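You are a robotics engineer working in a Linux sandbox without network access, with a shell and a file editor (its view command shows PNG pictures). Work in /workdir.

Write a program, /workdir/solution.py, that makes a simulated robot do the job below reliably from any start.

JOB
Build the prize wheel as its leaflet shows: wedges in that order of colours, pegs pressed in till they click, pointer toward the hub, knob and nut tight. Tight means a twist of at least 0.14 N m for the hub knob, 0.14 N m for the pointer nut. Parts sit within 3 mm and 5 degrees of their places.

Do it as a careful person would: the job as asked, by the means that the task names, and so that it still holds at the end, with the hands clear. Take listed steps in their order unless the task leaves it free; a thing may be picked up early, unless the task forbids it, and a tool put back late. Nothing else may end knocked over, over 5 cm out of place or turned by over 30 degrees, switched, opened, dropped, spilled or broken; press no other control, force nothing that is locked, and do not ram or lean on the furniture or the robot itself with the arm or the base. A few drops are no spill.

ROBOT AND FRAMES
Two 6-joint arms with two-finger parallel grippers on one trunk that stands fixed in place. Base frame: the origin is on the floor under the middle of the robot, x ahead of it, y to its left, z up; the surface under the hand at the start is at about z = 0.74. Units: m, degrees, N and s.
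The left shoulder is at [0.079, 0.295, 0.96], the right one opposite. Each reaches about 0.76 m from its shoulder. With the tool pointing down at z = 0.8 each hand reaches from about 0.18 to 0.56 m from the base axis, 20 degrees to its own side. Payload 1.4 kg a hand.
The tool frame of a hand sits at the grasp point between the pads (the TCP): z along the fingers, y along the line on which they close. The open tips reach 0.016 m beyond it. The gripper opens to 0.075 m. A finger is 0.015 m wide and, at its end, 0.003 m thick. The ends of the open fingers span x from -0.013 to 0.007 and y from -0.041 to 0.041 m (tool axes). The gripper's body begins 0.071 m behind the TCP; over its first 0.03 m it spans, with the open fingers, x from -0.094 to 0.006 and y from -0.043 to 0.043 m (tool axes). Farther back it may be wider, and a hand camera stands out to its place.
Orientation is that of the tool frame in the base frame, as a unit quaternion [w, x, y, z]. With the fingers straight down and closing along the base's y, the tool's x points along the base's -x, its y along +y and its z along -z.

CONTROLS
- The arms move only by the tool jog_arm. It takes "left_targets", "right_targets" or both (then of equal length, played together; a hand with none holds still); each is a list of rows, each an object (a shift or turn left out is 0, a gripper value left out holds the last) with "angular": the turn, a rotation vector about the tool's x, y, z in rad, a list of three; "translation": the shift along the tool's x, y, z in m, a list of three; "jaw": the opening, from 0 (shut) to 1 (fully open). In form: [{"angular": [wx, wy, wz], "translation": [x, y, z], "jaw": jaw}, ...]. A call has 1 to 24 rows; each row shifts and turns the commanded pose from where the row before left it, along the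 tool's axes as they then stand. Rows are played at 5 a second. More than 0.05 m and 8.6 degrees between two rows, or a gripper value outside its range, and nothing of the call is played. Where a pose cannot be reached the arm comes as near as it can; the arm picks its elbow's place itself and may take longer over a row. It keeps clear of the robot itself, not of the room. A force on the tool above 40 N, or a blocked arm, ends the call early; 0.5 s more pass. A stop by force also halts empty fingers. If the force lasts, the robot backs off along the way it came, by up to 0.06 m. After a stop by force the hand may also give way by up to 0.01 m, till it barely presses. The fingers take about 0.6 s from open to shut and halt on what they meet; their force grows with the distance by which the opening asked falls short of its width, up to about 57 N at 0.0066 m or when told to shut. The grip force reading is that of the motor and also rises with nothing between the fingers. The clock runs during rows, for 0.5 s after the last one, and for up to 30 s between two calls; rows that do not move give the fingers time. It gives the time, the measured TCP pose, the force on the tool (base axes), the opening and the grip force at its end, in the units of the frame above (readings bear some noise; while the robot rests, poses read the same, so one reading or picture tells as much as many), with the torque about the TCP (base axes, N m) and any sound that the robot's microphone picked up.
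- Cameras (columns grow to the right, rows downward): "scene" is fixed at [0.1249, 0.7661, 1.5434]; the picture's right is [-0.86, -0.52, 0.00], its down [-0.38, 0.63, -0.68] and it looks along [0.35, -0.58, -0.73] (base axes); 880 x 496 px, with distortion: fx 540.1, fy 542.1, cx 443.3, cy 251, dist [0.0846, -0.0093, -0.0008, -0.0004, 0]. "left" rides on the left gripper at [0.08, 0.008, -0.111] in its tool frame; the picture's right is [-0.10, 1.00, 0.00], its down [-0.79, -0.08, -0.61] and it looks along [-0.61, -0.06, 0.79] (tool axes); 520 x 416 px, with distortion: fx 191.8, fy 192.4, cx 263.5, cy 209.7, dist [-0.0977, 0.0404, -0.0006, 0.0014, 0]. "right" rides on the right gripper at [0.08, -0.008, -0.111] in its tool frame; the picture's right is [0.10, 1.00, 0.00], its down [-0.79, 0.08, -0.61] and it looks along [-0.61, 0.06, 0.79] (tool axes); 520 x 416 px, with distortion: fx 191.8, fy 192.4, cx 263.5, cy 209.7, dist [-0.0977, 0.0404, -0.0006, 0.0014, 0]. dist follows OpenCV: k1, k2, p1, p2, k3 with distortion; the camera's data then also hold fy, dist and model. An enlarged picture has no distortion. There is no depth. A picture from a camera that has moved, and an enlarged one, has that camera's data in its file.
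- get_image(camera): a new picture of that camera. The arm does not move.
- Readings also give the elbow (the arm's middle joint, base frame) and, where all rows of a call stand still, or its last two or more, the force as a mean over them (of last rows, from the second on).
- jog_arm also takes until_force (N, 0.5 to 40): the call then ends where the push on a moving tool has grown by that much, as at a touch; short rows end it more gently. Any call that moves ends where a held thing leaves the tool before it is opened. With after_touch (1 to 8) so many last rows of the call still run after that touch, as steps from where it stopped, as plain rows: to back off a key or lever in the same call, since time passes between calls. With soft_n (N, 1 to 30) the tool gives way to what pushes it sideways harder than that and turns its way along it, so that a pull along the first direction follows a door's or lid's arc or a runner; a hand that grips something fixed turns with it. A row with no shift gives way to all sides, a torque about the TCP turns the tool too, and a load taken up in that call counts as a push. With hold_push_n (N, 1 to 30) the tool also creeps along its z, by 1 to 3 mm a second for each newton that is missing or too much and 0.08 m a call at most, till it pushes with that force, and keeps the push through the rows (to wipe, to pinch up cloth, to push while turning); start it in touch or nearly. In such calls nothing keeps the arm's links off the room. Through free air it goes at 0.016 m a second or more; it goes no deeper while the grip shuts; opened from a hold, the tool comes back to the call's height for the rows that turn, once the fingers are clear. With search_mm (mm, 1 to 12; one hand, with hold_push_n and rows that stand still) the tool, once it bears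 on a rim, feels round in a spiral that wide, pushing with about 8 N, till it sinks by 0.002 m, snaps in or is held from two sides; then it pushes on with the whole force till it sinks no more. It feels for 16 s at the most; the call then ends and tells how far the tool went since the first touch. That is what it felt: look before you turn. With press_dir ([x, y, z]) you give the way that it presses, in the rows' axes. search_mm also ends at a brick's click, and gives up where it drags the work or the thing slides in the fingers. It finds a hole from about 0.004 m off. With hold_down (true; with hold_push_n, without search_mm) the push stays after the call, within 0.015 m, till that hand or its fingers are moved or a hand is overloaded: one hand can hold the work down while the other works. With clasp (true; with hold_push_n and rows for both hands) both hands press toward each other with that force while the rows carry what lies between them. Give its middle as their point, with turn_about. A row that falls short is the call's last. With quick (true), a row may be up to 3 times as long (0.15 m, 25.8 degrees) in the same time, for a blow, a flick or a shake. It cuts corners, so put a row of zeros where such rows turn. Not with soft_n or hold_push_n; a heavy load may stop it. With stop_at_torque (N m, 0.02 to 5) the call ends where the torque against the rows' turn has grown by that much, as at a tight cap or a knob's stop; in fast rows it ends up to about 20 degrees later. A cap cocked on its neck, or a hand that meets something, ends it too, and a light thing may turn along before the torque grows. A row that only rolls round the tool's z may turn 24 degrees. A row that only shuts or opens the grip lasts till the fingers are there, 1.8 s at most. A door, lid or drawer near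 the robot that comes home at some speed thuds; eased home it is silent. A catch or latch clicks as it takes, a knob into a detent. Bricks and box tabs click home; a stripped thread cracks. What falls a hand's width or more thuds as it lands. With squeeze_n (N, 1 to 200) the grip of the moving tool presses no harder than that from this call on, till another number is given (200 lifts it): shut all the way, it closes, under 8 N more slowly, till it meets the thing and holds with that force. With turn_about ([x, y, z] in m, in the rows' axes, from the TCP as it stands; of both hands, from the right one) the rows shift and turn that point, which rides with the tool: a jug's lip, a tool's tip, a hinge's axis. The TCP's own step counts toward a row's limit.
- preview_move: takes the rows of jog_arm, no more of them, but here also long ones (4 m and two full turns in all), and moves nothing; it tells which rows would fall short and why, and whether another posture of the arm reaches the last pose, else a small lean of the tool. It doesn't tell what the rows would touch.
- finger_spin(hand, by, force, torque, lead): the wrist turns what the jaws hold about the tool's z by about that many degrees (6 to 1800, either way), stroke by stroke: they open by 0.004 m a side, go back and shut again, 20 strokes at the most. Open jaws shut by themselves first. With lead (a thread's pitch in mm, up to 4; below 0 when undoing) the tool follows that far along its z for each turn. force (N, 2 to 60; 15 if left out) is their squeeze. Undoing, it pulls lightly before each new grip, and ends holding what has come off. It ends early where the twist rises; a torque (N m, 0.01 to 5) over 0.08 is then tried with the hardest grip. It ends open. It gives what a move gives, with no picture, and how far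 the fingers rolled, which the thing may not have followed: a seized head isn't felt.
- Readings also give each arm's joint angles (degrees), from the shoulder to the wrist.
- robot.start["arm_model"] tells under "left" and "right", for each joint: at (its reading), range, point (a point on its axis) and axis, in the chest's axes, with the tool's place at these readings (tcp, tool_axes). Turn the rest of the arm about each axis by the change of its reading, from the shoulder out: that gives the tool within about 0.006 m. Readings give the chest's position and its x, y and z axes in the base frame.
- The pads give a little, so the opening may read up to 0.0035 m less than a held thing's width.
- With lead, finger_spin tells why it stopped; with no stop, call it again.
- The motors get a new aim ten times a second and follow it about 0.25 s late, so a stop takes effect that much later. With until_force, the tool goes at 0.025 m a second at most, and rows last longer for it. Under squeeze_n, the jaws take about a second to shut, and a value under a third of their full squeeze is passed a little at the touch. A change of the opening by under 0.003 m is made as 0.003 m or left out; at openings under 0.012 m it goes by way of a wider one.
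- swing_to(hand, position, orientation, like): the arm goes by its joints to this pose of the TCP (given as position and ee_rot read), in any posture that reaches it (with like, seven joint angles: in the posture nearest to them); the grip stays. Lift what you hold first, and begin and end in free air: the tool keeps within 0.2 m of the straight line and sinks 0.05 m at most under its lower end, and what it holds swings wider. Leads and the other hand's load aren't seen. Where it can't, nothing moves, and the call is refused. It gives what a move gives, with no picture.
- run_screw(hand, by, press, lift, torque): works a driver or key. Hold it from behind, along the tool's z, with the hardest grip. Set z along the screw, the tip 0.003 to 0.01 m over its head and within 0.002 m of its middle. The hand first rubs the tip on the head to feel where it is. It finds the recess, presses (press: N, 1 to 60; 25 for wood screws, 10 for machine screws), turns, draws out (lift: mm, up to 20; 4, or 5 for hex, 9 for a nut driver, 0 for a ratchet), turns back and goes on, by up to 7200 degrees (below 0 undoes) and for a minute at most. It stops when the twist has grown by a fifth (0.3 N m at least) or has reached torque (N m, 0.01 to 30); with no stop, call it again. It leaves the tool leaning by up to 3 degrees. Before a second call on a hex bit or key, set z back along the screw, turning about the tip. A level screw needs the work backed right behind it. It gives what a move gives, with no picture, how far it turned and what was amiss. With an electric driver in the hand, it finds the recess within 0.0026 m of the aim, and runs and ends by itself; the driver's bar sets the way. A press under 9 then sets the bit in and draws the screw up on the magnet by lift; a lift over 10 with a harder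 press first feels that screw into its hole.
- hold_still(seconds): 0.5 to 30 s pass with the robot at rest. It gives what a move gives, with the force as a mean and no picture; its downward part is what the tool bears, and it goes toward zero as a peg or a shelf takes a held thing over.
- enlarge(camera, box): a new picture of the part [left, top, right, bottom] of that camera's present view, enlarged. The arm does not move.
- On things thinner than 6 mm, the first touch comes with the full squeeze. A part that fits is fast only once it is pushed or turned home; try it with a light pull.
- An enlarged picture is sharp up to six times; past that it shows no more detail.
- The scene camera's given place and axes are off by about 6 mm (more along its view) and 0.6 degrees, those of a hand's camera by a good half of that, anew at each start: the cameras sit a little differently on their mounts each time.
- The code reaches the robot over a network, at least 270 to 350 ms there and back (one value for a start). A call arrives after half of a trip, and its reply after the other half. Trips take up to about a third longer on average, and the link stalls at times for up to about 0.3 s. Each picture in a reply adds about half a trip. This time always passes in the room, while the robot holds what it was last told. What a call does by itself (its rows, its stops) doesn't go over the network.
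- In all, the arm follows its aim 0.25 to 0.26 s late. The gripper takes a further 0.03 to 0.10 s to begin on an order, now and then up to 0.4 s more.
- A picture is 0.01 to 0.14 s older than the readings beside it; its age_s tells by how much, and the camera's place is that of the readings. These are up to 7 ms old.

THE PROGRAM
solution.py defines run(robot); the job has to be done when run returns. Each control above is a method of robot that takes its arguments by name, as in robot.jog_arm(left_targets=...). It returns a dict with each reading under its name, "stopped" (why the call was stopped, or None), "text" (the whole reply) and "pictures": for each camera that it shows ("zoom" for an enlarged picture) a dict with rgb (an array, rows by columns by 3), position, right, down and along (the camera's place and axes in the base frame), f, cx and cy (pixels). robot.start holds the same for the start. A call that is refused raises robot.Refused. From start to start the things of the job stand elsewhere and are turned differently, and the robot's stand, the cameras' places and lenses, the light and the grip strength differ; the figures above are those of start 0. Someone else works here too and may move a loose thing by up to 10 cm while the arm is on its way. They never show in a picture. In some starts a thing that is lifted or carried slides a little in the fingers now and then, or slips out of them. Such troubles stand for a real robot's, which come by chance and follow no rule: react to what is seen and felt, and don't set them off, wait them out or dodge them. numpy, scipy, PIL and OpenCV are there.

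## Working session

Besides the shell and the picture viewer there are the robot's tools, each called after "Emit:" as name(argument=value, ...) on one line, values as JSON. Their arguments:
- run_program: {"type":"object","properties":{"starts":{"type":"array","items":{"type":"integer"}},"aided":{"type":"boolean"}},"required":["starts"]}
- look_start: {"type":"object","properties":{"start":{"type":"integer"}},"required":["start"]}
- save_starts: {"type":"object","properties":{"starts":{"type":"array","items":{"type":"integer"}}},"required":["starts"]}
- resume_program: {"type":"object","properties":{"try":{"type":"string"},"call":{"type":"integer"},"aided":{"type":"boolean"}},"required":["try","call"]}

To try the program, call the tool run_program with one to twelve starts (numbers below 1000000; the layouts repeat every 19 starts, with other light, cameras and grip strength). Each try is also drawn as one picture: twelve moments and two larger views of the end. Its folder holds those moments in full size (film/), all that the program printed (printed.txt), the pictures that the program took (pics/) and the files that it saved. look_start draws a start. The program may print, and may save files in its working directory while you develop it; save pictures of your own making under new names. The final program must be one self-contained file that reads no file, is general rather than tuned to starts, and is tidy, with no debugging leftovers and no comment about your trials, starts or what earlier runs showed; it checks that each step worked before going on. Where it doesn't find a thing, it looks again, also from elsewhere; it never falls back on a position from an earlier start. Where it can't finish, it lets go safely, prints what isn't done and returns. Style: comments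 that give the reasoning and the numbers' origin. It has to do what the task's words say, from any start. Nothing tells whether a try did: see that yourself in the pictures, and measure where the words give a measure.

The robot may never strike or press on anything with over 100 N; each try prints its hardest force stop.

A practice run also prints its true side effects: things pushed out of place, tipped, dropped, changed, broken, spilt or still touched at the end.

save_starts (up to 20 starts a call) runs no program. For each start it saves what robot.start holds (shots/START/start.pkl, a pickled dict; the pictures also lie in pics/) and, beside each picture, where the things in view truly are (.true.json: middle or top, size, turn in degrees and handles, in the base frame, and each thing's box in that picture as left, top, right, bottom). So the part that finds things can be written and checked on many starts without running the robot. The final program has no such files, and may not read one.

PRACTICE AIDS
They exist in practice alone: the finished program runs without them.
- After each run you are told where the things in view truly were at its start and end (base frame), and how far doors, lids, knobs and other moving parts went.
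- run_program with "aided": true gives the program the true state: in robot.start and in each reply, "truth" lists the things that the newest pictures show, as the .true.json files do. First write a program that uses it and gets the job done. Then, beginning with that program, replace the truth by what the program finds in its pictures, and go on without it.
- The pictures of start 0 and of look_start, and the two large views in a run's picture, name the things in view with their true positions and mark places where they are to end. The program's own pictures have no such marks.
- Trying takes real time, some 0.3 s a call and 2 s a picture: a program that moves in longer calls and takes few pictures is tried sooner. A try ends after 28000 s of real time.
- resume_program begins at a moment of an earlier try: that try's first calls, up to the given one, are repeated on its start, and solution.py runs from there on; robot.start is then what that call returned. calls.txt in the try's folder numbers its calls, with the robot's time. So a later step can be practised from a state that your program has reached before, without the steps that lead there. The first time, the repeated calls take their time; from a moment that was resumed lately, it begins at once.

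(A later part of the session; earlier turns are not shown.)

```bash
cd /workdir/dev; cat src/75_fitting.py src/80_job.py
```

```text
# ---------------------------------------------------------------------------------------------
# Fitting the parts
# ---------------------------------------------------------------------------------------------

# Twists as the wrist reads them, which is up to 0.1 N m too much for its own friction.
CLUTCH = 0.23    # squeeze times width while running down: the fingers slip before the stand turns
SEATED = 0.17    # a free thread reads 0.14 at the most
TIGHT = 0.30     # well over the 0.14 that is asked for


class Fitter(Hands):

    def sight_wheel(self):
        self.sight(self.bench.wheel(), place_of(self.bench.stand.pose) + 0.045 * UP, np.array([0.08, 0.08, 0.03]), 4)

    def sight_seat(self, part, entry):
        """A last look, from the hand that will do the work, at what the part goes onto."""
        bench = self.bench
        if part.shape in (WEDGE, PEG, COLLAR, KNOB):
            self.sight_wheel()
        elif part.shape is DISC:
            self.sight(bench.fixed(), place_of(bench.stand.pose) + 0.045 * UP, np.array([0.08, 0.08, 0.03]), 1)
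        else:
            self.sight(bench.fixed(), entry, 0.035, 1)

    def lay_wedge(self, goal, entry):
        """The ribs leave no play at the seat, but they flare: down farther out, then in toward the hub."""
        arm, outside, to_tool = self.arm, goal @ shift(3 * MM), inverse(self.load.pose)
        arm.glide(shift(z=entry + 4 * MM) @ outside @ to_tool)
        arm.settle(shift(z=entry + 4 * MM) @ outside @ to_tool, 1 * MM)
        if self.lower(outside) > 2.5 * MM:
            return False
        arm.glide(shift(z=-1 * MM) @ goal @ shift(-5 * MM) @ to_tool, 2 * MM)
        note('wedge in', difference(self.arm.pose @ self.load.pose, goal) * 1000)  # dev
        return True

    def slip_on(self, goal, entry):
        if not self.probe(goal, entry, 4 * MM):
            return False
        return self.lower(goal) < 2.5 * MM

    def plant_peg(self, goal, entry):
        """A loose wedge may have slid outward: the peg goes into its hole there, and takes it home."""
        wedge = min((part for part in self.bench.wheel() if part.shape is WEDGE),
                    key=lambda part: apart(place_of(part.pose), place_of(goal)))
        outward, spread = wedge.pose[:3, 0], spread_of(0.3, 1.5, 0.4, 0.3)
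        spread[3:, 3:] += np.outer(outward, outward) * (2 * MM) ** 2
        hole = place_of(self.spot(wedge, spread)[0])
        if not self.probe(shift(*(hole - place_of(goal))[:2]) @ goal, entry, 4 * MM):
            return False
        # Its thin tip is in; let go before the shank has followed, it may topple.
        return self.lower(shift(*((PEG_PROUD - 0.5 * MM) * UP - 1.5 * MM * outward)) @ goal) < 4.5 * MM

    def start_thread(self, goal, entry):
        """Knob and nut sink only 2 mm before they meet the thread; after one stroke it holds them."""
        arm = self.arm
        if not self.probe(goal, entry, 1 * MM):
            return False
        arm.grip(0.0, 1.5 * CLUTCH / self.load.width)
        arm.follow(shift(z=self.height_over(goal)) @ goal @ STROKE @ inverse(self.load.pose), 2)
        note('first stroke', (place_of(arm.pose @ self.load.pose) - place_of(goal)) / MM, arm.moment[2] * 1000)  # dev
        if self.comes_up():
            arm.grip(0.0, SQUEEZE)
            return False
        return True

    def fit(self, part, goal):
        """Brings the held part to its seat."""
        bench, entry = self.bench, self.bench.seats(part)[1]
        anchor = bench.disc if part.shape in (WEDGE, PEG) else bench.stand
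        seat = inverse(anchor.pose) @ goal
        ways = {WEDGE: self.lay_wedge, PEG: self.plant_peg, KNOB: self.start_thread, NUT: self.start_thread}
        for _ in range(4):
            self.travel(shift(z=entry + 0.025) @ anchor.pose @ seat @ inverse(self.load.pose))
            self.check_load()
            self.sight_seat(part, place_of(anchor.pose @ seat) + entry * UP)
            goal = anchor.pose @ seat
            if ways.get(part.shape, self.slip_on)(goal, entry):
                break
            self.arm.glide(shift(z=entry + 0.025 - self.height_over(goal)) @ self.arm.pose)
        else:
            raise Trouble(f"the {part.name} does not go in")
        part.fitted = True
        self.let_go(shift(z=self.height_over(goal) * (part.shape in (PEG, KNOB, NUT))) @ goal)
        self.confirm(part)

    def confirm(self, part):
        """One look at a part that was just left on the stand; a doubt calls for a look from all sides."""
        # A peg may lean until it is pressed; the pointer droops by 10 degrees until the nut is tight.
        loose = not part.done or part.shape is POINTER
        pose, merit = self.spot(part, spread_of(5 if loose else 2, 4, 1.5, 3))
        if merit < 0.42 or part.done and is_off(part, pose):
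            self.unsure = True
        elif loose:
            part.pose = pose

    def hover_over(self, part, grips, costs):
        """Brings the best hand for it over a part on the stand. Returns the grip, its width and the gap."""
        side, grip = cheapest(costs)
        note('HOVER', part.name, SIDES[side], costs.min())  # dev
        if np.isinf(costs.min()):
            raise Trouble(f"no hand can get at the {part.name}")
        self.use(self.arms[side])
        hold, width, pose = grips.tools[grip], grips.widths[grip], flattened(part.pose, part.pose[2, 3])
        gap = self.opening(pose @ hold, width, part)
        self.travel(shift(z=HOVER) @ pose @ hold, gap)
        return hold, width, gap

    def press(self, peg):
        """Takes a peg that stands in its hole by the head, and pushes it down until it clicks."""
        bench, disc = self.bench, self.bench.disc
        seat = inverse(disc.pose) @ bench.seat_under(peg)
        costs = grip_costs(self.arms, bench.obstacles([peg]), PEG_HEAD, (disc.pose @ seat)[None])[:, 0]
        hold, width, gap = self.hover_over(peg, PEG_HEAD, costs)
        arm = self.arm
        self.sight_wheel()
        pose, merit = self.spot(peg, spread_of(4, 1, 1.5, 2))
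        if merit < 0.42:
            raise Trouble(f"the {peg.name} is not in its hole")
        # A peg that leans has its head off the hole. The fingers right it along their closing line;
        # of its lean across that line, the hand has to take account.
        seat, head = disc.pose @ seat, shift(z=0.03)
        self.reach_for(peg, shift(*(place_of(pose @ head) - place_of(seat @ head))) @ seat @ hold, gap)
        self.close_on(peg, width, 200)
        closing = (seat @ hold)[:3, 1]
        lean = np.cross(UP, pose[:3, 2]) @ closing * closing
        home = nudged(seat @ head, np.r_[-0.7 * lean, 0, 0, 0]) @ inverse(head) @ hold
        note('lean', np.cross(UP, pose[:3, 2]) / DEG, lean / DEG, 'foot', (place_of(pose) - place_of(seat)) / MM)  # dev
        arm.heard, arm.tip, peg.pose = "", place_of(inverse(hold) @ head), seat
        proud = is_off(peg, pose)
        if proud and apart(place_of(pose), place_of(seat)) > 1.8 * MM:
            arm.glide(shift(z=PEG_PROUD + 2 * MM) @ home, 2 * MM)
        try:
            for push in (6, 14, 20, 25):    # a straight peg clicks at 15 to 19 N
                arm.glide(home, 3 * MM, push)
                note('push', push, difference(arm.pose, home)[3:] / MM, arm.force[2])  # dev
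                if "snap" in arm.heard:
                    break
        finally:    # one that was down already has clicked before
            peg.fast = "snap" in arm.heard or not proud
            peg.pose, arm.tip = seat if peg.fast else pose, np.zeros(3)
        arm.glide(home, 3 * MM)
        arm.grip(gap)
        arm.glide(shift(z=HOVER) @ arm.pose)
        if not peg.fast:
            raise Trouble(f"the {peg.name} did not click")
        self.sight_wheel()
        self.confirm(peg)

    def tighten(self, part):
        """Twists a seated knob or nut with the hardest grip; whether it reached the end of its thread."""
        arm, axis = self.arm, upright(place_of(part.pose))
        arm.grip(0.0)
        start, twists = arm.pose, []
        # The wrist gives 0.17 N m a degree. The push keeps the stand from turning along.
        for angle in np.arange(0, 45) * DEG:
            q = arm.chain.joints(axis @ turn(2, -angle) @ inverse(axis) @ start)
            arm.send([arm.aim(q + arm.give(10), np.eye(6)[5])])
            twists.append(arm.moment[2])
            twist = np.median(twists[-5:])    # single readings are off by up to 0.2 N m
            if len(twists) > 6 and not SEATED - 0.03 < twist < TIGHT:
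                break
        note('tighten', np.array(twists) * 100)  # dev
        arm.send([arm.aim(arm.joints)])
        return twist >= TIGHT

    def screw(self, part):
        """Runs a knob or nut that has caught its thread down to its seat, and tightens it."""
        bench = self.bench
        part.pose = shift(z=3 * MM) @ bench.seats(part)[0][0]    # halfway down the thread
        costs = stroke_costs(self.arms, bench.obstacles([part]), part.rest.firm, part.pose[None])[:, 0]
        hold, width, gap = self.hover_over(part, part.rest.firm, costs)
        arm = self.arm
        self.sight_seat(part, place_of(part.pose))
        tools = shift(z=3 * MM) @ bench.seats(part)[0][0] @ STROKE @ hold
        self.reach_for(part, tools[0], gap)
        # 7 mm of thread take 40 to 50 strokes.
        for _ in range(70):
            self.close_on(part, width, CLUTCH / width)
            arm.follow(tools)
            twist, part.strokes = arm.moment[2], part.strokes + 1
            note('stroke', part.strokes, (place_of(arm.pose) - place_of(tools[-1])) / MM, 'gap', arm.gap / MM, 'Mz %.0f' % (twist * 1000), level=1 + (twist < .14))  # dev
            self.return_stroke(tools, gap)
            if twist > SEATED or part.strokes > 45 and part.strokes % 5 == 0:
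                part.fast = self.tighten(part)
                self.return_stroke(tools, gap)
                if part.fast:
                    break
        arm.glide(shift(z=HOVER) @ arm.pose)
        if not part.fast:
            raise Trouble(f"the {part.name} does not tighten")
        for clamped in [part] + [bench.parts["pointer"]] * (part.shape is NUT):
            clamped.pose = bench.seats(clamped)[0][0]
        self.sight_seat(part, place_of(part.pose))
        self.confirm(part)

    def return_stroke(self, tools, gap):
        """With open fingers, from wherever on the stroke the hand is, back to its beginning."""
        arm = self.arm
        arm.grip(gap)
        arm.follow(tools[max(np.argmin([length(difference(tool, arm.pose)[:3]) for tool in tools]), 1)::-1])
        if length(place_of(arm.pose) - place_of(tools[0])) > 3.5 * MM:
            arm.settle(tools[0], 1.5 * MM)

    def turn_wheel(self, angle):
        """Turns the wheel by its hub or, once the collar is on that, by a peg."""
        bench, disc = self.bench, self.bench.disc
        wheel, options = bench.wheel(), []
        by_hub = not bench.parts["collar"].fitted
        grips = disc.rest.firm if by_hub else PEG_HEAD
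        # A long turn is made in shares; the more of them, the dearer.
        for shares in range(1, int(abs(angle) / (45 * DEG)) + 2):
            path = turn(2, np.linspace(0, angle / shares, int(abs(angle) / shares / (15 * DEG)) + 2))
            for handle in [disc] if by_hub else [part for part in wheel if part.shape is PEG]:
                on_disc = inverse(disc.pose) @ handle.pose
                costs = np.maximum(grip_costs(self.arms, bench.obstacles(wheel), grips, disc.pose @ path @ on_disc).max(1),
                                   grip_costs(self.arms, bench.obstacles([handle]), grips, handle.pose[None])[:, 0])
                options.append((costs.min() + shares, costs, shares, path, handle))
        _, costs, shares, path, handle = min(options, key=lambda option: option[0])
        note('TURN', angle / DEG, shares)  # dev
        hold, width, _ = self.hover_over(handle, grips, costs)
        self.sight_wheel()
        self.slide(wheel, handle, inverse(disc.pose) @ handle.pose @ hold, width, (disc.pose @ path)[1:])
        self.sight_wheel()
        if shares > 1:
            self.turn_wheel(angle * (1 - 1 / shares))
# ---------------------------------------------------------------------------------------------
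# The job
# ---------------------------------------------------------------------------------------------

# Views of the table for the left hand (mirrored for the right): x, y, height, heading, tilt. They
# also move every joint widely, which the calibration needs.
SURVEY = [(0.30, 0.42, 0.24, 0, 0), (0.42, 0.50, 0.19, -20, 15), (0.55, 0.36, 0.21, 10, 17),
          (0.42, 0.35, 0.18, -70, 45), (0.36, 0.33, 0.19, 0, -15), (0.40, 0.25, 0.29, -55, 20),
          (0.50, 0.20, 0.19, 10, 15), (0.30, 0.17, 0.23, 50, 5), (0.50, 0.10, 0.23, -10, 30),
          (0.38, 0.08, 0.19, -100, -15), (0.46, -0.02, 0.22, -15, 35), (0.32, 0.05, 0.26, -20, 15),
          (0.40, 0.22, 0.18, -15, 55)]
# Middles of the patches in which the table is searched from near by.
AREAS = np.array([(x, y, 0.0) for y in (0.55, 0.33, 0.11, -0.11, -0.33) for x in (0.38, 0.6)])
# What a part may lie on besides the table: a flat part, the rack, the stand's plate, the disc, a wedge.
FLOORS = (12 * MM, RACK_TOP, 20 * MM, 44.8 * MM, 56.8 * MM)

MOVES = 150                 # about 50 make the whole job
MISHAPS, REPEATS = 25, 4    # put up with in all, and of the same one


class Job(Fitter):

    @property
    def setbacks(self):
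        """What is worth another attempt. A ValueError comes from a fit or plan that had nothing to go by."""
        return Trouble, self.arm.robot.Refused, ValueError

    def survey(self):
        """Pictures of the whole table from both hands."""
        pictures = []
        for arm in self.arms:
            self.arm, side = arm, np.sign(arm.chain.base[1])
            for x, y, z, heading, tilt in SURVEY:
                arm.sweep([arm.chain.joints(hand_pose([x, y * side, z], heading * side * DEG, tilt * DEG))], FULL_GAP)
                pictures.append(arm.picture())
            arm.sweep([arm.chain.joints(arm.berth)])
        return pictures

    def find(self, plans, parts):
        """Gives these parts the likeliest poses that no other part has."""
        bench, kinds = self.bench, collections.defaultdict(list)
        for part in sorted(parts, key=lambda part: -part.shape.size):
            kinds[part.shape, part.colour].append(part)
        for alike in kinds.values():
            finds = [find for plan in plans for find in plan.candidates(alike[0], len(alike), bench.placed())]
            for merit, pose, rest in sorted(finds, key=lambda find: -find[0]):
                if alike and merit > 0.4 and not is_taken(alike[0], pose, bench.placed()):
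                    part = alike.pop(0)
                    part.pose, part.rest = pose, rest
                    note('found', part.name, merit, place_of(pose) / MM, part.rests.index(rest), level=1 + (len(parts) > 3))  # dev

    def find_lost(self, pictures):
        """On the table first, then on top of other things."""
        bench = self.bench
        overlooked = [part for part in bench.lost() if part.last_seen is None]
        self.find([Plan(pictures)], bench.lost())
        for part in set(overlooked) - set(bench.lost()):    # till now it was taken for a fixture
            bench.fixtures[grown(plan_of(part.shape, part.pose), 10 * MM) > 0] = 0
        if bench.lost():
            shelves = [(floor, bench.shelf(floor)) for floor in FLOORS]
            self.find([Plan(pictures, floor, 2, shelf) for floor, shelf in shelves if shelf.any()], bench.lost())
        for part in bench.placed(bench.assembly()):
            part.lay(part.pose)

    def prepare(self):
        """Calibrates both arms on the room, and finds the kit."""
        self.arms[1].sweep([self.arms[1].chain.joints(self.arms[1].berth)])
        pictures = self.survey()
        calibrate(self.arms, pictures)
        self.take_stock(pictures)

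    def take_stock(self, pictures):
        bench, parts = self.bench, list(self.bench.parts.values())
        for arm in self.arms:
            arm.table_shade = table_shade([picture for picture in pictures if picture.arm is arm])
        self.find([Plan(pictures, 0.0, 7)], [part for part in parts if part.shape.size > 0.09])
        level(self.arms, pictures, parts)
        for part in parts:
            part.pose = None
        self.find([Plan(pictures)], parts)
        level(self.arms, pictures, parts)
        bench.inside, bench.fixtures = table_and_fixtures(pictures, bench.placed())
        self.find_lost(pictures)
        bench.inside, bench.fixtures = table_and_fixtures(pictures, bench.placed())

    def search(self, part):
        """Looks for a lost part round the place where it last was, then all over the table."""
        bench, places = self.bench, carry(turn(2, part.sought * 2.4), np.array([[0.03, 0, 0]])) + AREAS    # new views each time
        if part.last_seen is not None:
            places = [at_height(part.last_seen, 0.0), *places[np.argsort(apart(places, part.last_seen))]]
        for place in places:
            pictures = self.look_round(place, 0.13)
            for other in bench.placed(bench.assembly()):    # what fell may have knocked other things on
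                views = best_views(pictures, other.shape, other.pose, 3) if apart(place_of(other.pose), place) < 0.13 else []
                if views and all(colour_fit([view], other.shape, other.pose, other.colour) < 0.35 for view in views):
                    note('gone', other.name)  # dev
                    other.lose()
            self.find_lost(pictures)
            if part.pose is not None:
                return
        part.sought, self.unsure = part.sought + 1, bench.stand.fitted    # it may have dropped into its seat
        raise Trouble(f"the {part.name} is nowhere to be seen")

    def carry_out(self, leg):
        note('PLAN', leg.part.name, leg.arm.side, 'cost', leg.cost, 'final', leg.final, 'tilt', (np.pi - lean_of(leg.part.pose @ leg.grip.hold)) / DEG, 'width', leg.grip.width / MM, 'span', leg.grip.span / MM)  # dev
        self.use(leg.arm)
        self.take(leg.part, leg.grip)
        if leg.final:
            self.fit(leg.part, leg.goal)
        else:
            self.put_down(leg.goal)

    def bring_stand(self):
        """Clears the way for the stand, one part a time, and then draws it to where the hands work best."""
        bench, stand, stuck = self.bench, self.bench.stand, []
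        while True:
            site, reserved, in_way = bench.choose_site(stuck)
            note('SITE', place_of(site) / MM, [part.name for part in in_way])  # dev
            if not in_way:
                break
            for planner in (bench.plan_aside, bench.plan_access):
                leg = best_of(planner(part, site, reserved) for part in in_way)
                if leg.part:
                    return self.carry_out(leg)
            stuck += in_way
        if apart(place_of(site), place_of(stand.pose)) > 15 * MM:
            costs = grip_costs(self.arms, bench.obstacles([stand]), stand.rest.firm, np.array([stand.pose, site])).sum(1)
            hold, width, _ = self.hover_over(stand, stand.rest.firm, costs)
            self.sight([stand], place_of(stand.pose), 0.08, 1)
            self.slide([stand], stand, hold, width, [site])
            self.sight([stand], place_of(stand.pose), 0.08, 4)
        stand.fitted = True

    def work_on(self, parts):
        """One move toward getting these parts of a step done."""
        bench, shape = self.bench, parts[0].shape
        for part in parts:    # a peg that has keeled over in its hole is taken out and put in again
            if shape is PEG and part.fitted and lean_of(part.pose) > 15 * DEG:
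                part.fitted, part.rest = False, part.rests[1]
        begun = [part for part in parts if part.fitted]
        if shape is STAND:
            self.bring_stand()
        elif begun:
            (self.press if shape is PEG else self.screw)(begun[0])
        else:
            leg = bench.plan(parts)
            if shape in (WEDGE, PEG) and (angle := bench.handier_turn(leg.part or parts[0])):
                return self.turn_wheel(angle)
            if np.isinf(leg.cost):
                leg = best_of(bench.plan_access(part, bench.stand.pose, plan_of(FINISHED, bench.stand.pose)) for part in parts)
            if np.isinf(leg.cost):
                parts[0].lose()    # it may be something else that lies there
                raise Trouble(f"no hand can move the {parts[0].name} as it has to")
            self.carry_out(leg)
        if shape in (WEDGE, PEG, NUT) and all(part.done for part in parts):
            self.unsure = True

    def advance(self):
        """Does the next thing that the state of the work calls for; False when there is none."""
        bench, parts = self.bench, self.bench.due()
        # The leaflet shows the red wedge under the pointer. That is set while the hub is free, and at the end.
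        red = bench.parts["red wedge"]
        askew = wrap(yaw_of(bench.stand.pose) - yaw_of(red.pose)) if not parts or parts[0].shape is COLLAR else 0.0
        # What was sought in vain waits for its turn: it may show once other things have been moved.
        at_hand = [part for part in parts if part.pose is not None]
        wanted = [part for part in bench.lost() if not part.sought or part in parts and not at_hand]
        if bench.inside is None:
            self.prepare()
        elif self.unsure and bench.stand.pose is not None:
            review(bench, self.look_round(place_of(bench.stand.pose) + 0.04 * UP, 0.11))
            self.unsure = False
        elif wanted:
            self.search(wanted[0])
        elif abs(askew) > 3 * DEG:
            self.turn_wheel(askew)
        elif parts:
            self.work_on(at_hand)
        else:
            return False
        return True

    def build(self):
        """Works on through mishaps, for as long as there is hope."""
        mishaps = collections.Counter()
        for _ in range(MOVES):
            try:
                if self.shaken:
                    self.withdraw()
                checkpoint(self)  # dev
                if not self.advance():
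                    return
            except self.setbacks as trouble:
                print(f"Mishap: {trouble}.")
                if not isinstance(trouble, Trouble): note(__import__('traceback').format_exc()[-900:])  # dev
                note('TROUBLE', trouble)  # dev
                mishaps[str(trouble)] += 1
                self.shaken = True
                self.arm.shunned.append(self.arm.joints)
                stand = self.bench.stand.pose
                self.unsure |= stand is not None and apart(place_of(self.arm.pose), place_of(stand)) < 0.13
                if sum(mishaps.values()) > MISHAPS or mishaps[str(trouble)] > REPEATS:
                    return

    def retire(self):
        """Leaves the hands empty and clear, and says how the job stands."""
        for move in [self.withdraw] * self.shaken + [self.park]:
            try:
                move()
            except self.setbacks as trouble:
                print(f"Mishap: {trouble}.")
        undone = [part.name for part in self.bench.parts.values() if not part.done]
        if undone or self.unsure:
            print("Not done:", ", ".join(undone) or "the last look over the wheel")
        else:
            print("The prize wheel is built.")
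        note('RESULT', undone)  # dev


def run(robot):
    job = Job(robot)
    try:
        job.build()
    finally:
        job.retire()
```

```bash
cd /workdir/dev; cat src/60_plan.py src/62_model.py
```

```text
# ---------------------------------------------------------------------------------------------
# Choosing the arm, the grip and, where one grip will not do, a spot to put the part down between
# ---------------------------------------------------------------------------------------------

# The tool's pose and the part's width as the open fingers come down, and when they have closed.
Grip = collections.namedtuple("Grip", "approach span hold width")
Leg = collections.namedtuple("Leg", "cost part arm grip goal final")
NO_LEG = Leg(np.inf, None, None, None, None, False)
OPENINGS = np.array([9, 4]) * MM     # room beside each finger: as liked, and the least
REGRIP_COST, ROUGH_COST = 2.5, 2.5   # in the units of strain()
STROKE = turn(2, -np.linspace(0, 52, 9) * DEG)


def opened(width, room):
    return np.minimum(width + 2 * room, FULL_GAP)


def strain(arm, tools, rise=0.03):
    """How awkward it is to bring the tool down to each pose from this high; inf if impossible."""
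    q = arm.chain.joints(tools)
    slack = np.minimum(arm.slack(q), arm.slack(arm.chain.joints(shift(z=rise) @ tools)) + 2 * DEG)
    tilt, bend = np.pi - lean_of(tools), q[..., 2] - arm.chain.crook
    cost = (0.4 * (tilt / (30 * DEG)) ** 2 + 3 * np.maximum(1 - slack / (16 * DEG), 0) ** 2
            + 0.15 * q[..., 5] ** 2 + 0.3 * q[..., 4] ** 2)
    # A nearly straight elbow has no reach left to correct with, and its friction reads as a great force.
    cost += 4 * np.maximum(1 - (bend - LEAST_BEND) / (26 * DEG), 0) ** 2
    for bad in arm.shunned:
        cost += 1.5 * np.exp(-(length(q - bad) / (25 * DEG)) ** 2)
    return np.where(slack > 3 * DEG, cost, np.inf)


def crowding(obstacles, tools, widths, wanted):
    """What the neighbours add to the cost of the wanted tool poses, with the fingers opened."""
    cost, widths = np.full(wanted.shape, np.inf), np.broadcast_to(widths, wanted.shape)
    for width in np.unique(widths[wanted]):
        these = wanted & (widths == width)
        _, first, back = np.unique(tools[these].round(4) + 0.0, axis=0, return_index=True, return_inverse=True)
        poses, extra = tools[these][first], np.full(len(first), np.inf)
        for price, room, ease in ((0, OPENINGS[0], 1), (0.7, OPENINGS[1], 1), (2, OPENINGS[1], 0)):
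            left = np.nonzero(np.isinf(extra))[0]
            for batch in np.array_split(left, len(left) // 200 + 1):
                extra[batch[obstacles.clears(poses[batch], opened(width, room), ease)]] = price
        cost[these] = extra[back]
    return cost


def grip_costs(arms, obstacles, grips, poses, rise=0.03):
    """By arm, pose of the part and grip. Without obstacles, only the reach counts."""
    tools = poses[:, None] @ grips.tools
    cost = np.array([strain(arm, tools, rise) for arm in arms])
    if obstacles is not None:
        cost += crowding(obstacles, tools, grips.widths, np.isfinite(cost).any(0))
    return cost


def stroke_costs(arms, obstacles, grips, poses, rise=0.03):
    """Like grip_costs, for turning the part clockwise from straight above. An elbow that is nearly
    straight would drag the stand about with the least error."""
    costs = [grip_costs(arms, obstacles, grips, poses @ step, rise) for step in STROKE[[0, 4, -1]]]
    tools = poses[:, None] @ grips.tools
    bend = np.array([arm.chain.joints(poses[:, None] @ STROKE[[0, -1], None, None] @ grips.tools)[..., 2].min(0)
                     - arm.chain.crook for arm in arms])
    stiff = 8 * np.maximum(1 - bend / (65 * DEG), 0) ** 2
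    return np.where(lean_of(tools) > 179 * DEG, np.max(costs, axis=0) + stiff, np.inf)


def cheapest(costs):
    return np.unravel_index(costs.argmin(), costs.shape)


def best_of(legs):
    return min(legs, key=lambda leg: leg.cost, default=NO_LEG)


def free_spots(arms, room, part, lie):
    """Poses on the table where the part could lie like this, with their costs. room: map of the free radius."""
    lies = turn(2, np.arange(0, 360, 20 if part.period or abs(lie[2, 2]) < 0.99 else 360) * DEG) @ lie
    places, points = at_height(CELLS[::5, ::5][room[::5, ::5] > 14 * MM], 0.0), skin(part.shape.solids, 14 * MM)
    spare = np.transpose([room[cell_of(places[:, None] + carry(lie, points))].min(1) for lie in lies])
    cost = np.where(spare > 7 * MM, 2 * np.maximum(1 - spare / 0.045, 0) ** 2, np.inf)
    cost += 1.5 * apart(places, place_of(part.pose))[:, None]
    # Some spots are for the left hand's reach, some for the right's, some for both.
    far, keep = np.array([np.maximum(apart(places, arm.chain.base) - 0.45, 0) for arm in arms]), np.zeros(len(places), bool)
    for beyond in (far[0], far[1], far.max(0)):
        rank = cost.min(1) + 12 * beyond
        for _ in range(14):
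            keep[rank.argmin()] = True
            rank[apart(places, places[rank.argmin()]) < 25 * MM] = np.inf
    place, lie = np.nonzero(keep[:, None] & np.isfinite(cost))
    return upright(places[place]) @ lies[lie], cost[place, lie]


def by_way_of_spot(arms, around, obstacles, spots, part, rough, finish, limit):
    """The cheapest move, below this limit, to a spot from which the part can go on.

    around and obstacles are what is in the way where it is taken and where it is put down.
    """
    rest, (poses, prices) = part.rest, spots
    reaching, holding = (rest.rough, rest.squared) if rough else (rest.firm, rest.firm)
    start = grip_costs(arms, around, reaching, part.pose[None]) + REGRIP_COST + rough * ROUGH_COST
    usable = np.nonzero(np.isfinite(start).any((0, 1)))[0]
    if start.min() + finish.min() >= limit:
        return NO_LEG
    start, held = start[..., usable], Grips(holding.tools[usable], holding.widths[usable])

    def costs(obstacles, these):
        down, up = start + grip_costs(arms, obstacles, held, poses[these]), grip_costs(arms, obstacles, rest.firm, poses[these])
        # If need be, it is put down once more on the way.
        onward = np.minimum((up + finish).min((0, 2)), up.min((0, 2)) + finish.min() + 3 * REGRIP_COST)
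        return down + (onward + prices[these])[:, None]

    best, bounds = NO_LEG, costs(None, slice(None)).min((0, 2))
    for tried, k in enumerate(np.argsort(bounds)):
        if bounds[k] >= min(best.cost, limit) - 0.002 * tried:
            break
        total = costs(obstacles, [k])
        if total.min() < min(best.cost, limit):
            side, _, grip = cheapest(total)
            best = Leg(total.min(), part, arms[side], grip_of(reaching, holding, usable[grip]), poses[k], False)
    return best


def grip_of(reaching, holding, k):
    return Grip(reaching.tools[k], reaching.widths[k], holding.tools[k], holding.widths[k])
# ---------------------------------------------------------------------------------------------
# The state of the work
# ---------------------------------------------------------------------------------------------

# The leaflet's steps, in their order.
STEPS = [["stand"], ["bearing"], ["disc"], [colour + " wedge" for colour in WEDGE_COLOURS],
         [f"peg {k + 1}" for k in range(6)], ["collar"], ["knob"], ["post"], ["pointer"], ["nut"]]
HOLE_RADIUS = 62 * MM
SPINS = turn(2, np.arange(0, 360, 15) * DEG)
# Where each part sits on the stand, and how far above that it slips onto its shaft or into its hole.
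SEATS = {"bearing": (0, 20.8, 63.7), "disc": (0, 32.8, 51.7), "collar": (0, 64.8, 19.7), "knob": (0, 74.8, 9.7),
         "post": (ROD_X, 20.3, 79.7), "pointer": (ROD_X, 80.3, 19.7), "nut": (ROD_X, 90.3, 9.7)}
WEDGE_SEAT, WEDGE_ENTRY, PEG_SEAT, PEG_ENTRY = 12 * MM, 12 * MM, 3 * MM, 21 * MM    # over the disc's underside
PEG_PROUD = 8.5 * MM    # a peg drops only until its tip meets the narrow hole in the disc


class Bench:
    """Where everything is believed to be."""

    def __init__(self, arms):
        self.arms, self.parts = arms, kit()
        self.stand, self.disc = self.parts["stand"], self.parts["disc"]
        self.inside, self.fixtures = None, np.zeros(MAP_SIZE, np.float32)
        self.floor = 0.0

    def placed(self, but=()):
        return [part for part in self.parts.values() if part.pose is not None and part not in but]

    def lost(self):
        return [part for part in self.parts.values() if part.pose is None]

    def due(self):
        """The parts that are left of the first step that is not done."""
        return next(filter(None, ([self.parts[name] for name in step if not self.parts[name].done] for step in STEPS)), [])

    def obstacles(self, but=()):
        return Obstacles(self.fixtures, self.placed(but))

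    def room(self, obstacles):
        """For each cell, how far it is to the next thing or to the table's edge."""
        free = scipy.ndimage.distance_transform_edt(obstacles.heights == 0) * CELL
        return np.minimum(free, self.inside - 10 * MM)

    def shelf(self, height):
        """The cells within reach where a part or the rack has a top about this high."""
        tops = [plan_of(part.shape, part.pose) for part in self.placed()]
        tops.append(RACK_TOP * np.isclose(self.fixtures, RACK_TOP + 1 * MM))
        near = np.min([apart(CELLS, arm.chain.base) for arm in self.arms], axis=0) < 0.7
        return near & (np.abs(np.array(tops) - height) < 2.5 * MM).any(0)

    def wheel(self):
        return [part for part in self.placed() if part.fitted and part.shape in (DISC, WEDGE, PEG)]

    def assembly(self):
        return [self.stand] + [part for part in self.placed([self.stand]) if part.fitted]

    def height_of(self, part):
        """Of the stand, or of the disc on it, as first measured from many sides."""
        return self.floor + (SEATS["disc"][1] * MM if part is self.disc else 0.0)

    def move_together(self, parts, pose):
        """Puts the first of these parts at pose, and the others with it."""
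        change = pose @ inverse(parts[0].pose)
        for part in parts:
            part.pose = change @ part.pose

    def fixed(self):
        return [part for part in self.assembly() if part not in self.wheel()]

    def move_on_axle(self, parts, pose):
        """The wheel and the stand turn each by itself, but share the axle."""
        self.move_together(parts, pose)
        for group in (self.wheel(), self.fixed()):
            if group and group[0] is not parts[0]:
                self.move_together(group, shift(*(place_of(pose) - place_of(group[0].pose))[:2]) @ group[0].pose)

    def seats(self, part):
        """The poses in which the part is where it belongs, and its way down to them."""
        if part.shape is WEDGE:
            first = next((other for other in self.wheel() if other.shape is WEDGE), None)
            if first is None:
                return self.free_holes(WEDGE) @ shift(z=WEDGE_SEAT), WEDGE_ENTRY
            onward = WEDGE_COLOURS.index(part.colour) - WEDGE_COLOURS.index(first.colour)
            slot = np.rint(yaw_of(inverse(self.disc.pose) @ first.pose) / (60 * DEG)) + onward
            return (self.disc.pose @ turn(2, slot * 60 * DEG) @ shift(HOLE_RADIUS, 0, WEDGE_SEAT))[None], WEDGE_ENTRY
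        if part.shape is PEG:
            return (self.free_holes(PEG)[:, None] @ shift(z=PEG_SEAT) @ SPINS).reshape(-1, 4, 4), PEG_ENTRY
        x, z, entry = np.array(SEATS[part.name]) * MM
        # The pointer's tip is on its -x, where the hub is; the disc may have any turn.
        return self.stand.pose @ shift(x, 0, z) @ (SPINS[:1] if part.shape is POINTER else SPINS), entry

    def seat_under(self, part):
        """Of a wedge or peg that is on the wheel."""
        slot = np.rint(np.arctan2(*place_of(inverse(self.disc.pose) @ part.pose)[1::-1]) / (60 * DEG))
        seat = self.disc.pose @ turn(2, slot * 60 * DEG) @ shift(HOLE_RADIUS)
        if part.shape is WEDGE:
            return seat @ shift(z=WEDGE_SEAT)
        return seat @ shift(z=PEG_SEAT) @ turn(2, yaw_of(inverse(seat) @ part.pose))

    def free_holes(self, shape):
        holes = self.disc.pose @ turn(2, np.arange(6) * 60 * DEG) @ shift(HOLE_RADIUS)
        filled = [place_of(part.pose) for part in self.wheel() if part.shape is shape]
        return np.array([hole for hole in holes if all(apart(place_of(hole), f) > 0.02 for f in filled)])

    def pick_cost(self, part, obstacles):
        firm, rough = (grip_costs(self.arms, obstacles, grips, part.pose[None]).min()
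                       for grips in (part.rest.firm, part.rest.rough))
        return min(firm, rough + ROUGH_COST)

    def seat_costs(self, part, obstacles):
        """The grip_costs of getting the part into each of its seats."""
        goals, entry = self.seats(part)
        if part.shape in (KNOB, NUT):
            return stroke_costs(self.arms, obstacles, part.rest.firm, goals, entry + 0.02)
        if part.shape is PEG:
            pressing = grip_costs(self.arms, obstacles, PEG_HEAD, goals[::len(SPINS)]).min((0, 2))
            return (grip_costs(self.arms, obstacles, part.rest.firm, shift(z=PEG_PROUD + 1 * MM) @ goals, 0.03)
                    + 0.5 * np.repeat(pressing, len(SPINS))[:, None])
        return grip_costs(self.arms, obstacles, part.rest.firm, goals, entry + 0.02)

    def detour(self, part, finish, reserved=0.0, limit=np.inf):
        """A move to a spot on the table. finish: the costs, by arm and firm grip, of what is to follow."""
        if part.rest.hanging:    # it would not stand on the table
            return NO_LEG
        around, obstacles = self.obstacles([part]), Obstacles(np.maximum(self.fixtures, reserved), self.placed([part]))
        spots, best = free_spots(self.arms, self.room(obstacles), part, part.rest.pose), NO_LEG
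        for rough in (False, True):
            best = best_of([best, by_way_of_spot(self.arms, around, obstacles, spots, part, rough,
                                                 finish.min(1, keepdims=True), min(best.cost, limit))])
        return best

    def plan(self, parts):
        """The next move that brings one of these parts nearer to its seat."""
        legs, costs = [], []
        for part in parts:
            obstacles, firm = self.obstacles([part]), part.rest.firm
            start = grip_costs(self.arms, obstacles, firm, part.pose[None])
            if part.rest.toppled:    # as it is round, its first grip stands for all
                goals, prices = free_spots(self.arms, self.room(obstacles), part, part.tipped_over)
                finish = grip_costs(self.arms, obstacles, Grips(firm.tools[:1], firm.widths[:1]), goals) + prices[:, None]
            else:
                goals, finish = self.seats(part)[0], self.seat_costs(part, obstacles)
            side, goal, grip = cheapest(start + finish)
            goal = goals[goal] @ firm.tools[0] @ inverse(firm.tools[grip]) if part.rest.toppled else goals[goal]
            legs.append(Leg((start + finish).min(), part, self.arms[side], grip_of(firm, firm, grip), goal,
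                            not part.rest.toppled))
            costs.append((start.min() + finish.min() + REGRIP_COST, finish))
        for part, (bound, finish) in zip(parts, costs):
            limit = best_of(legs).cost
            if np.isfinite(finish.min()) and (bound < limit or limit > finish.min() + REGRIP_COST + ROUGH_COST):
                legs.append(self.detour(part, finish, limit=limit))
        return best_of(legs)

    def handier_turn(self, part):
        """The turn of the wheel that makes an awkward seat on it easy to get at; else 0."""
        home, angles, costs = self.disc.pose, np.array(sorted(range(-150, 181, 30), key=abs)) * DEG, []
        for angle in angles:
            price = bool(angle) * (1.2 + abs(angle) / np.pi)
            if price < min(costs, default=np.inf) - 1:
                self.move_together(self.wheel(), home @ turn(2, angle))
                costs.append(self.seat_costs(part, self.obstacles([part])).min() + price)
        self.move_together(self.wheel(), home)
        note('turn costs', np.array(costs))  # dev
        return angles[np.argmin(costs)]

    def choose_site(self, stuck):
        """A pose for the stand where knob and nut can be turned from straight above, the table it
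        needs on the way and there, and the parts that lie on that; the stuck ones have to stay."""
        home, loose = self.stand.pose, self.placed([self.stand])
        edge = carry(home, along_lines(*np.array([mirrored(STAND_PLATE, 0), np.roll(mirrored(STAND_PLATE, 0), 1, 0)]) * MM,
                                       4 * MM)[0])
        moves = at_height(np.mgrid[-0.24:0.01:0.01, -0.12:0.125:0.01].reshape(2, -1).T, 0.0)
        sites = upright(moves) @ home
        cost = np.zeros(len(sites))
        for name in ("knob", "nut"):
            x, z, _ = np.array(SEATS[name]) * MM
            cost += stroke_costs(self.arms, None, TURNING, sites @ shift(x, 0, z)).min((0, 2))
        cost += 8 * np.maximum(np.max([apart(place_of(sites), arm.chain.base) for arm in self.arms], 0) - 0.5, 0)
        swept = edge + moves[:, None, None] * np.linspace(0, 1, 25)[:, None, None]
        cost[(grown(self.fixtures, 6 * MM)[cell_of(swept[:, 2:])] > 0).any((1, 2))] = np.inf
        cost[self.inside[cell_of(swept[:, -1])].min(1) < 6 * MM] = np.inf
        in_way = []
        for part in loose:
            away = scipy.ndimage.distance_transform_edt(plan_of(part.shape, part.pose) == 0) * CELL
            near = away[cell_of(swept)].min(2)
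            in_way.append((near[:, 2:].min(1) < 7 * MM) | (near[:, -1] < 14 * MM)
                          | (away[cell_of(place_of(sites))] < 0.09))
            cost[in_way[-1]] += np.inf if part in stuck else 0.3 + 5 * part.shape.size
        k = cost.argmin()
        if np.isinf(cost[k]):
            raise Trouble("there is no place for the stand within reach")
        # The way there and the finished wheel are kept free.
        reserved = np.max([plan_of(STAND, upright(moves[k] * share) @ home) for share in np.linspace(0, 1, 9)], 0)
        reserved = np.maximum(np.minimum(reserved, 0.02), plan_of(FINISHED, sites[k]))
        blocking = [part for part, blocks in zip(loose, in_way) if blocks[k]]
        for part in loose:    # what the wheel would shut in has to go too
            if part not in blocking + stuck:
                others = self.placed([part, self.stand, self.disc, *blocking])
                wheel = plan_of(STAND if part.shape in (BEARING, DISC) else FINISHED, sites[k])
                then = self.pick_cost(part, Obstacles(np.maximum(self.fixtures, wheel), others))
                if then > 3 and then > self.pick_cost(part, Obstacles(self.fixtures, others)) + 2:
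                    blocking.append(part)
        return sites[k], reserved, blocking

    def plan_aside(self, part, site, reserved):
        """A move that gets the part out of the way, to where it is handy for the stand at this site."""
        # What matters of its seat is about where it is and which way up.
        goals = site @ shift(ROD_X * MM * (part.name in ("post", "pointer", "nut")), 0, 0.06) @ SPINS
        finish = grip_costs(self.arms, None, part.rest.firm, goals[:1] if part.shape is POINTER else goals)
        return self.detour(part, np.minimum(finish, 12), reserved)

    def plan_access(self, part, site, reserved):
        """A move that takes a neighbour away from where the hand has to be to take this part."""
        loose, grips = self.placed([part, *self.assembly()]), part.rest.rough
        costs = grip_costs(self.arms, self.obstacles([part, *loose]), grips, part.pose[None]).min((0, 1))
        usable = np.nonzero(np.isfinite(costs))[0]
        tools, widths = part.pose @ grips.tools[usable], grips.widths[usable]
        blocks = np.array([crowding(Obstacles(0 * self.fixtures, [other]), tools, widths, usable >= 0) == np.inf
                           for other in loose]).reshape(len(loose), len(usable))
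        for k in np.argsort(costs[usable] + 5 * blocks.sum(0))[:6]:
            hand = Shape(hand_shape(round(opened(widths[k], OPENINGS[0]) / MM)).solids + HAND_BACK)
            lane = np.maximum(reserved, np.minimum(plan_of(hand, tools[k]), 1 * MM))
            leg = best_of(self.plan_aside(other, site, lane) for other in itertools.compress(loose, blocks[:, k]))
            if leg.part:
                return leg
        return NO_LEG
```

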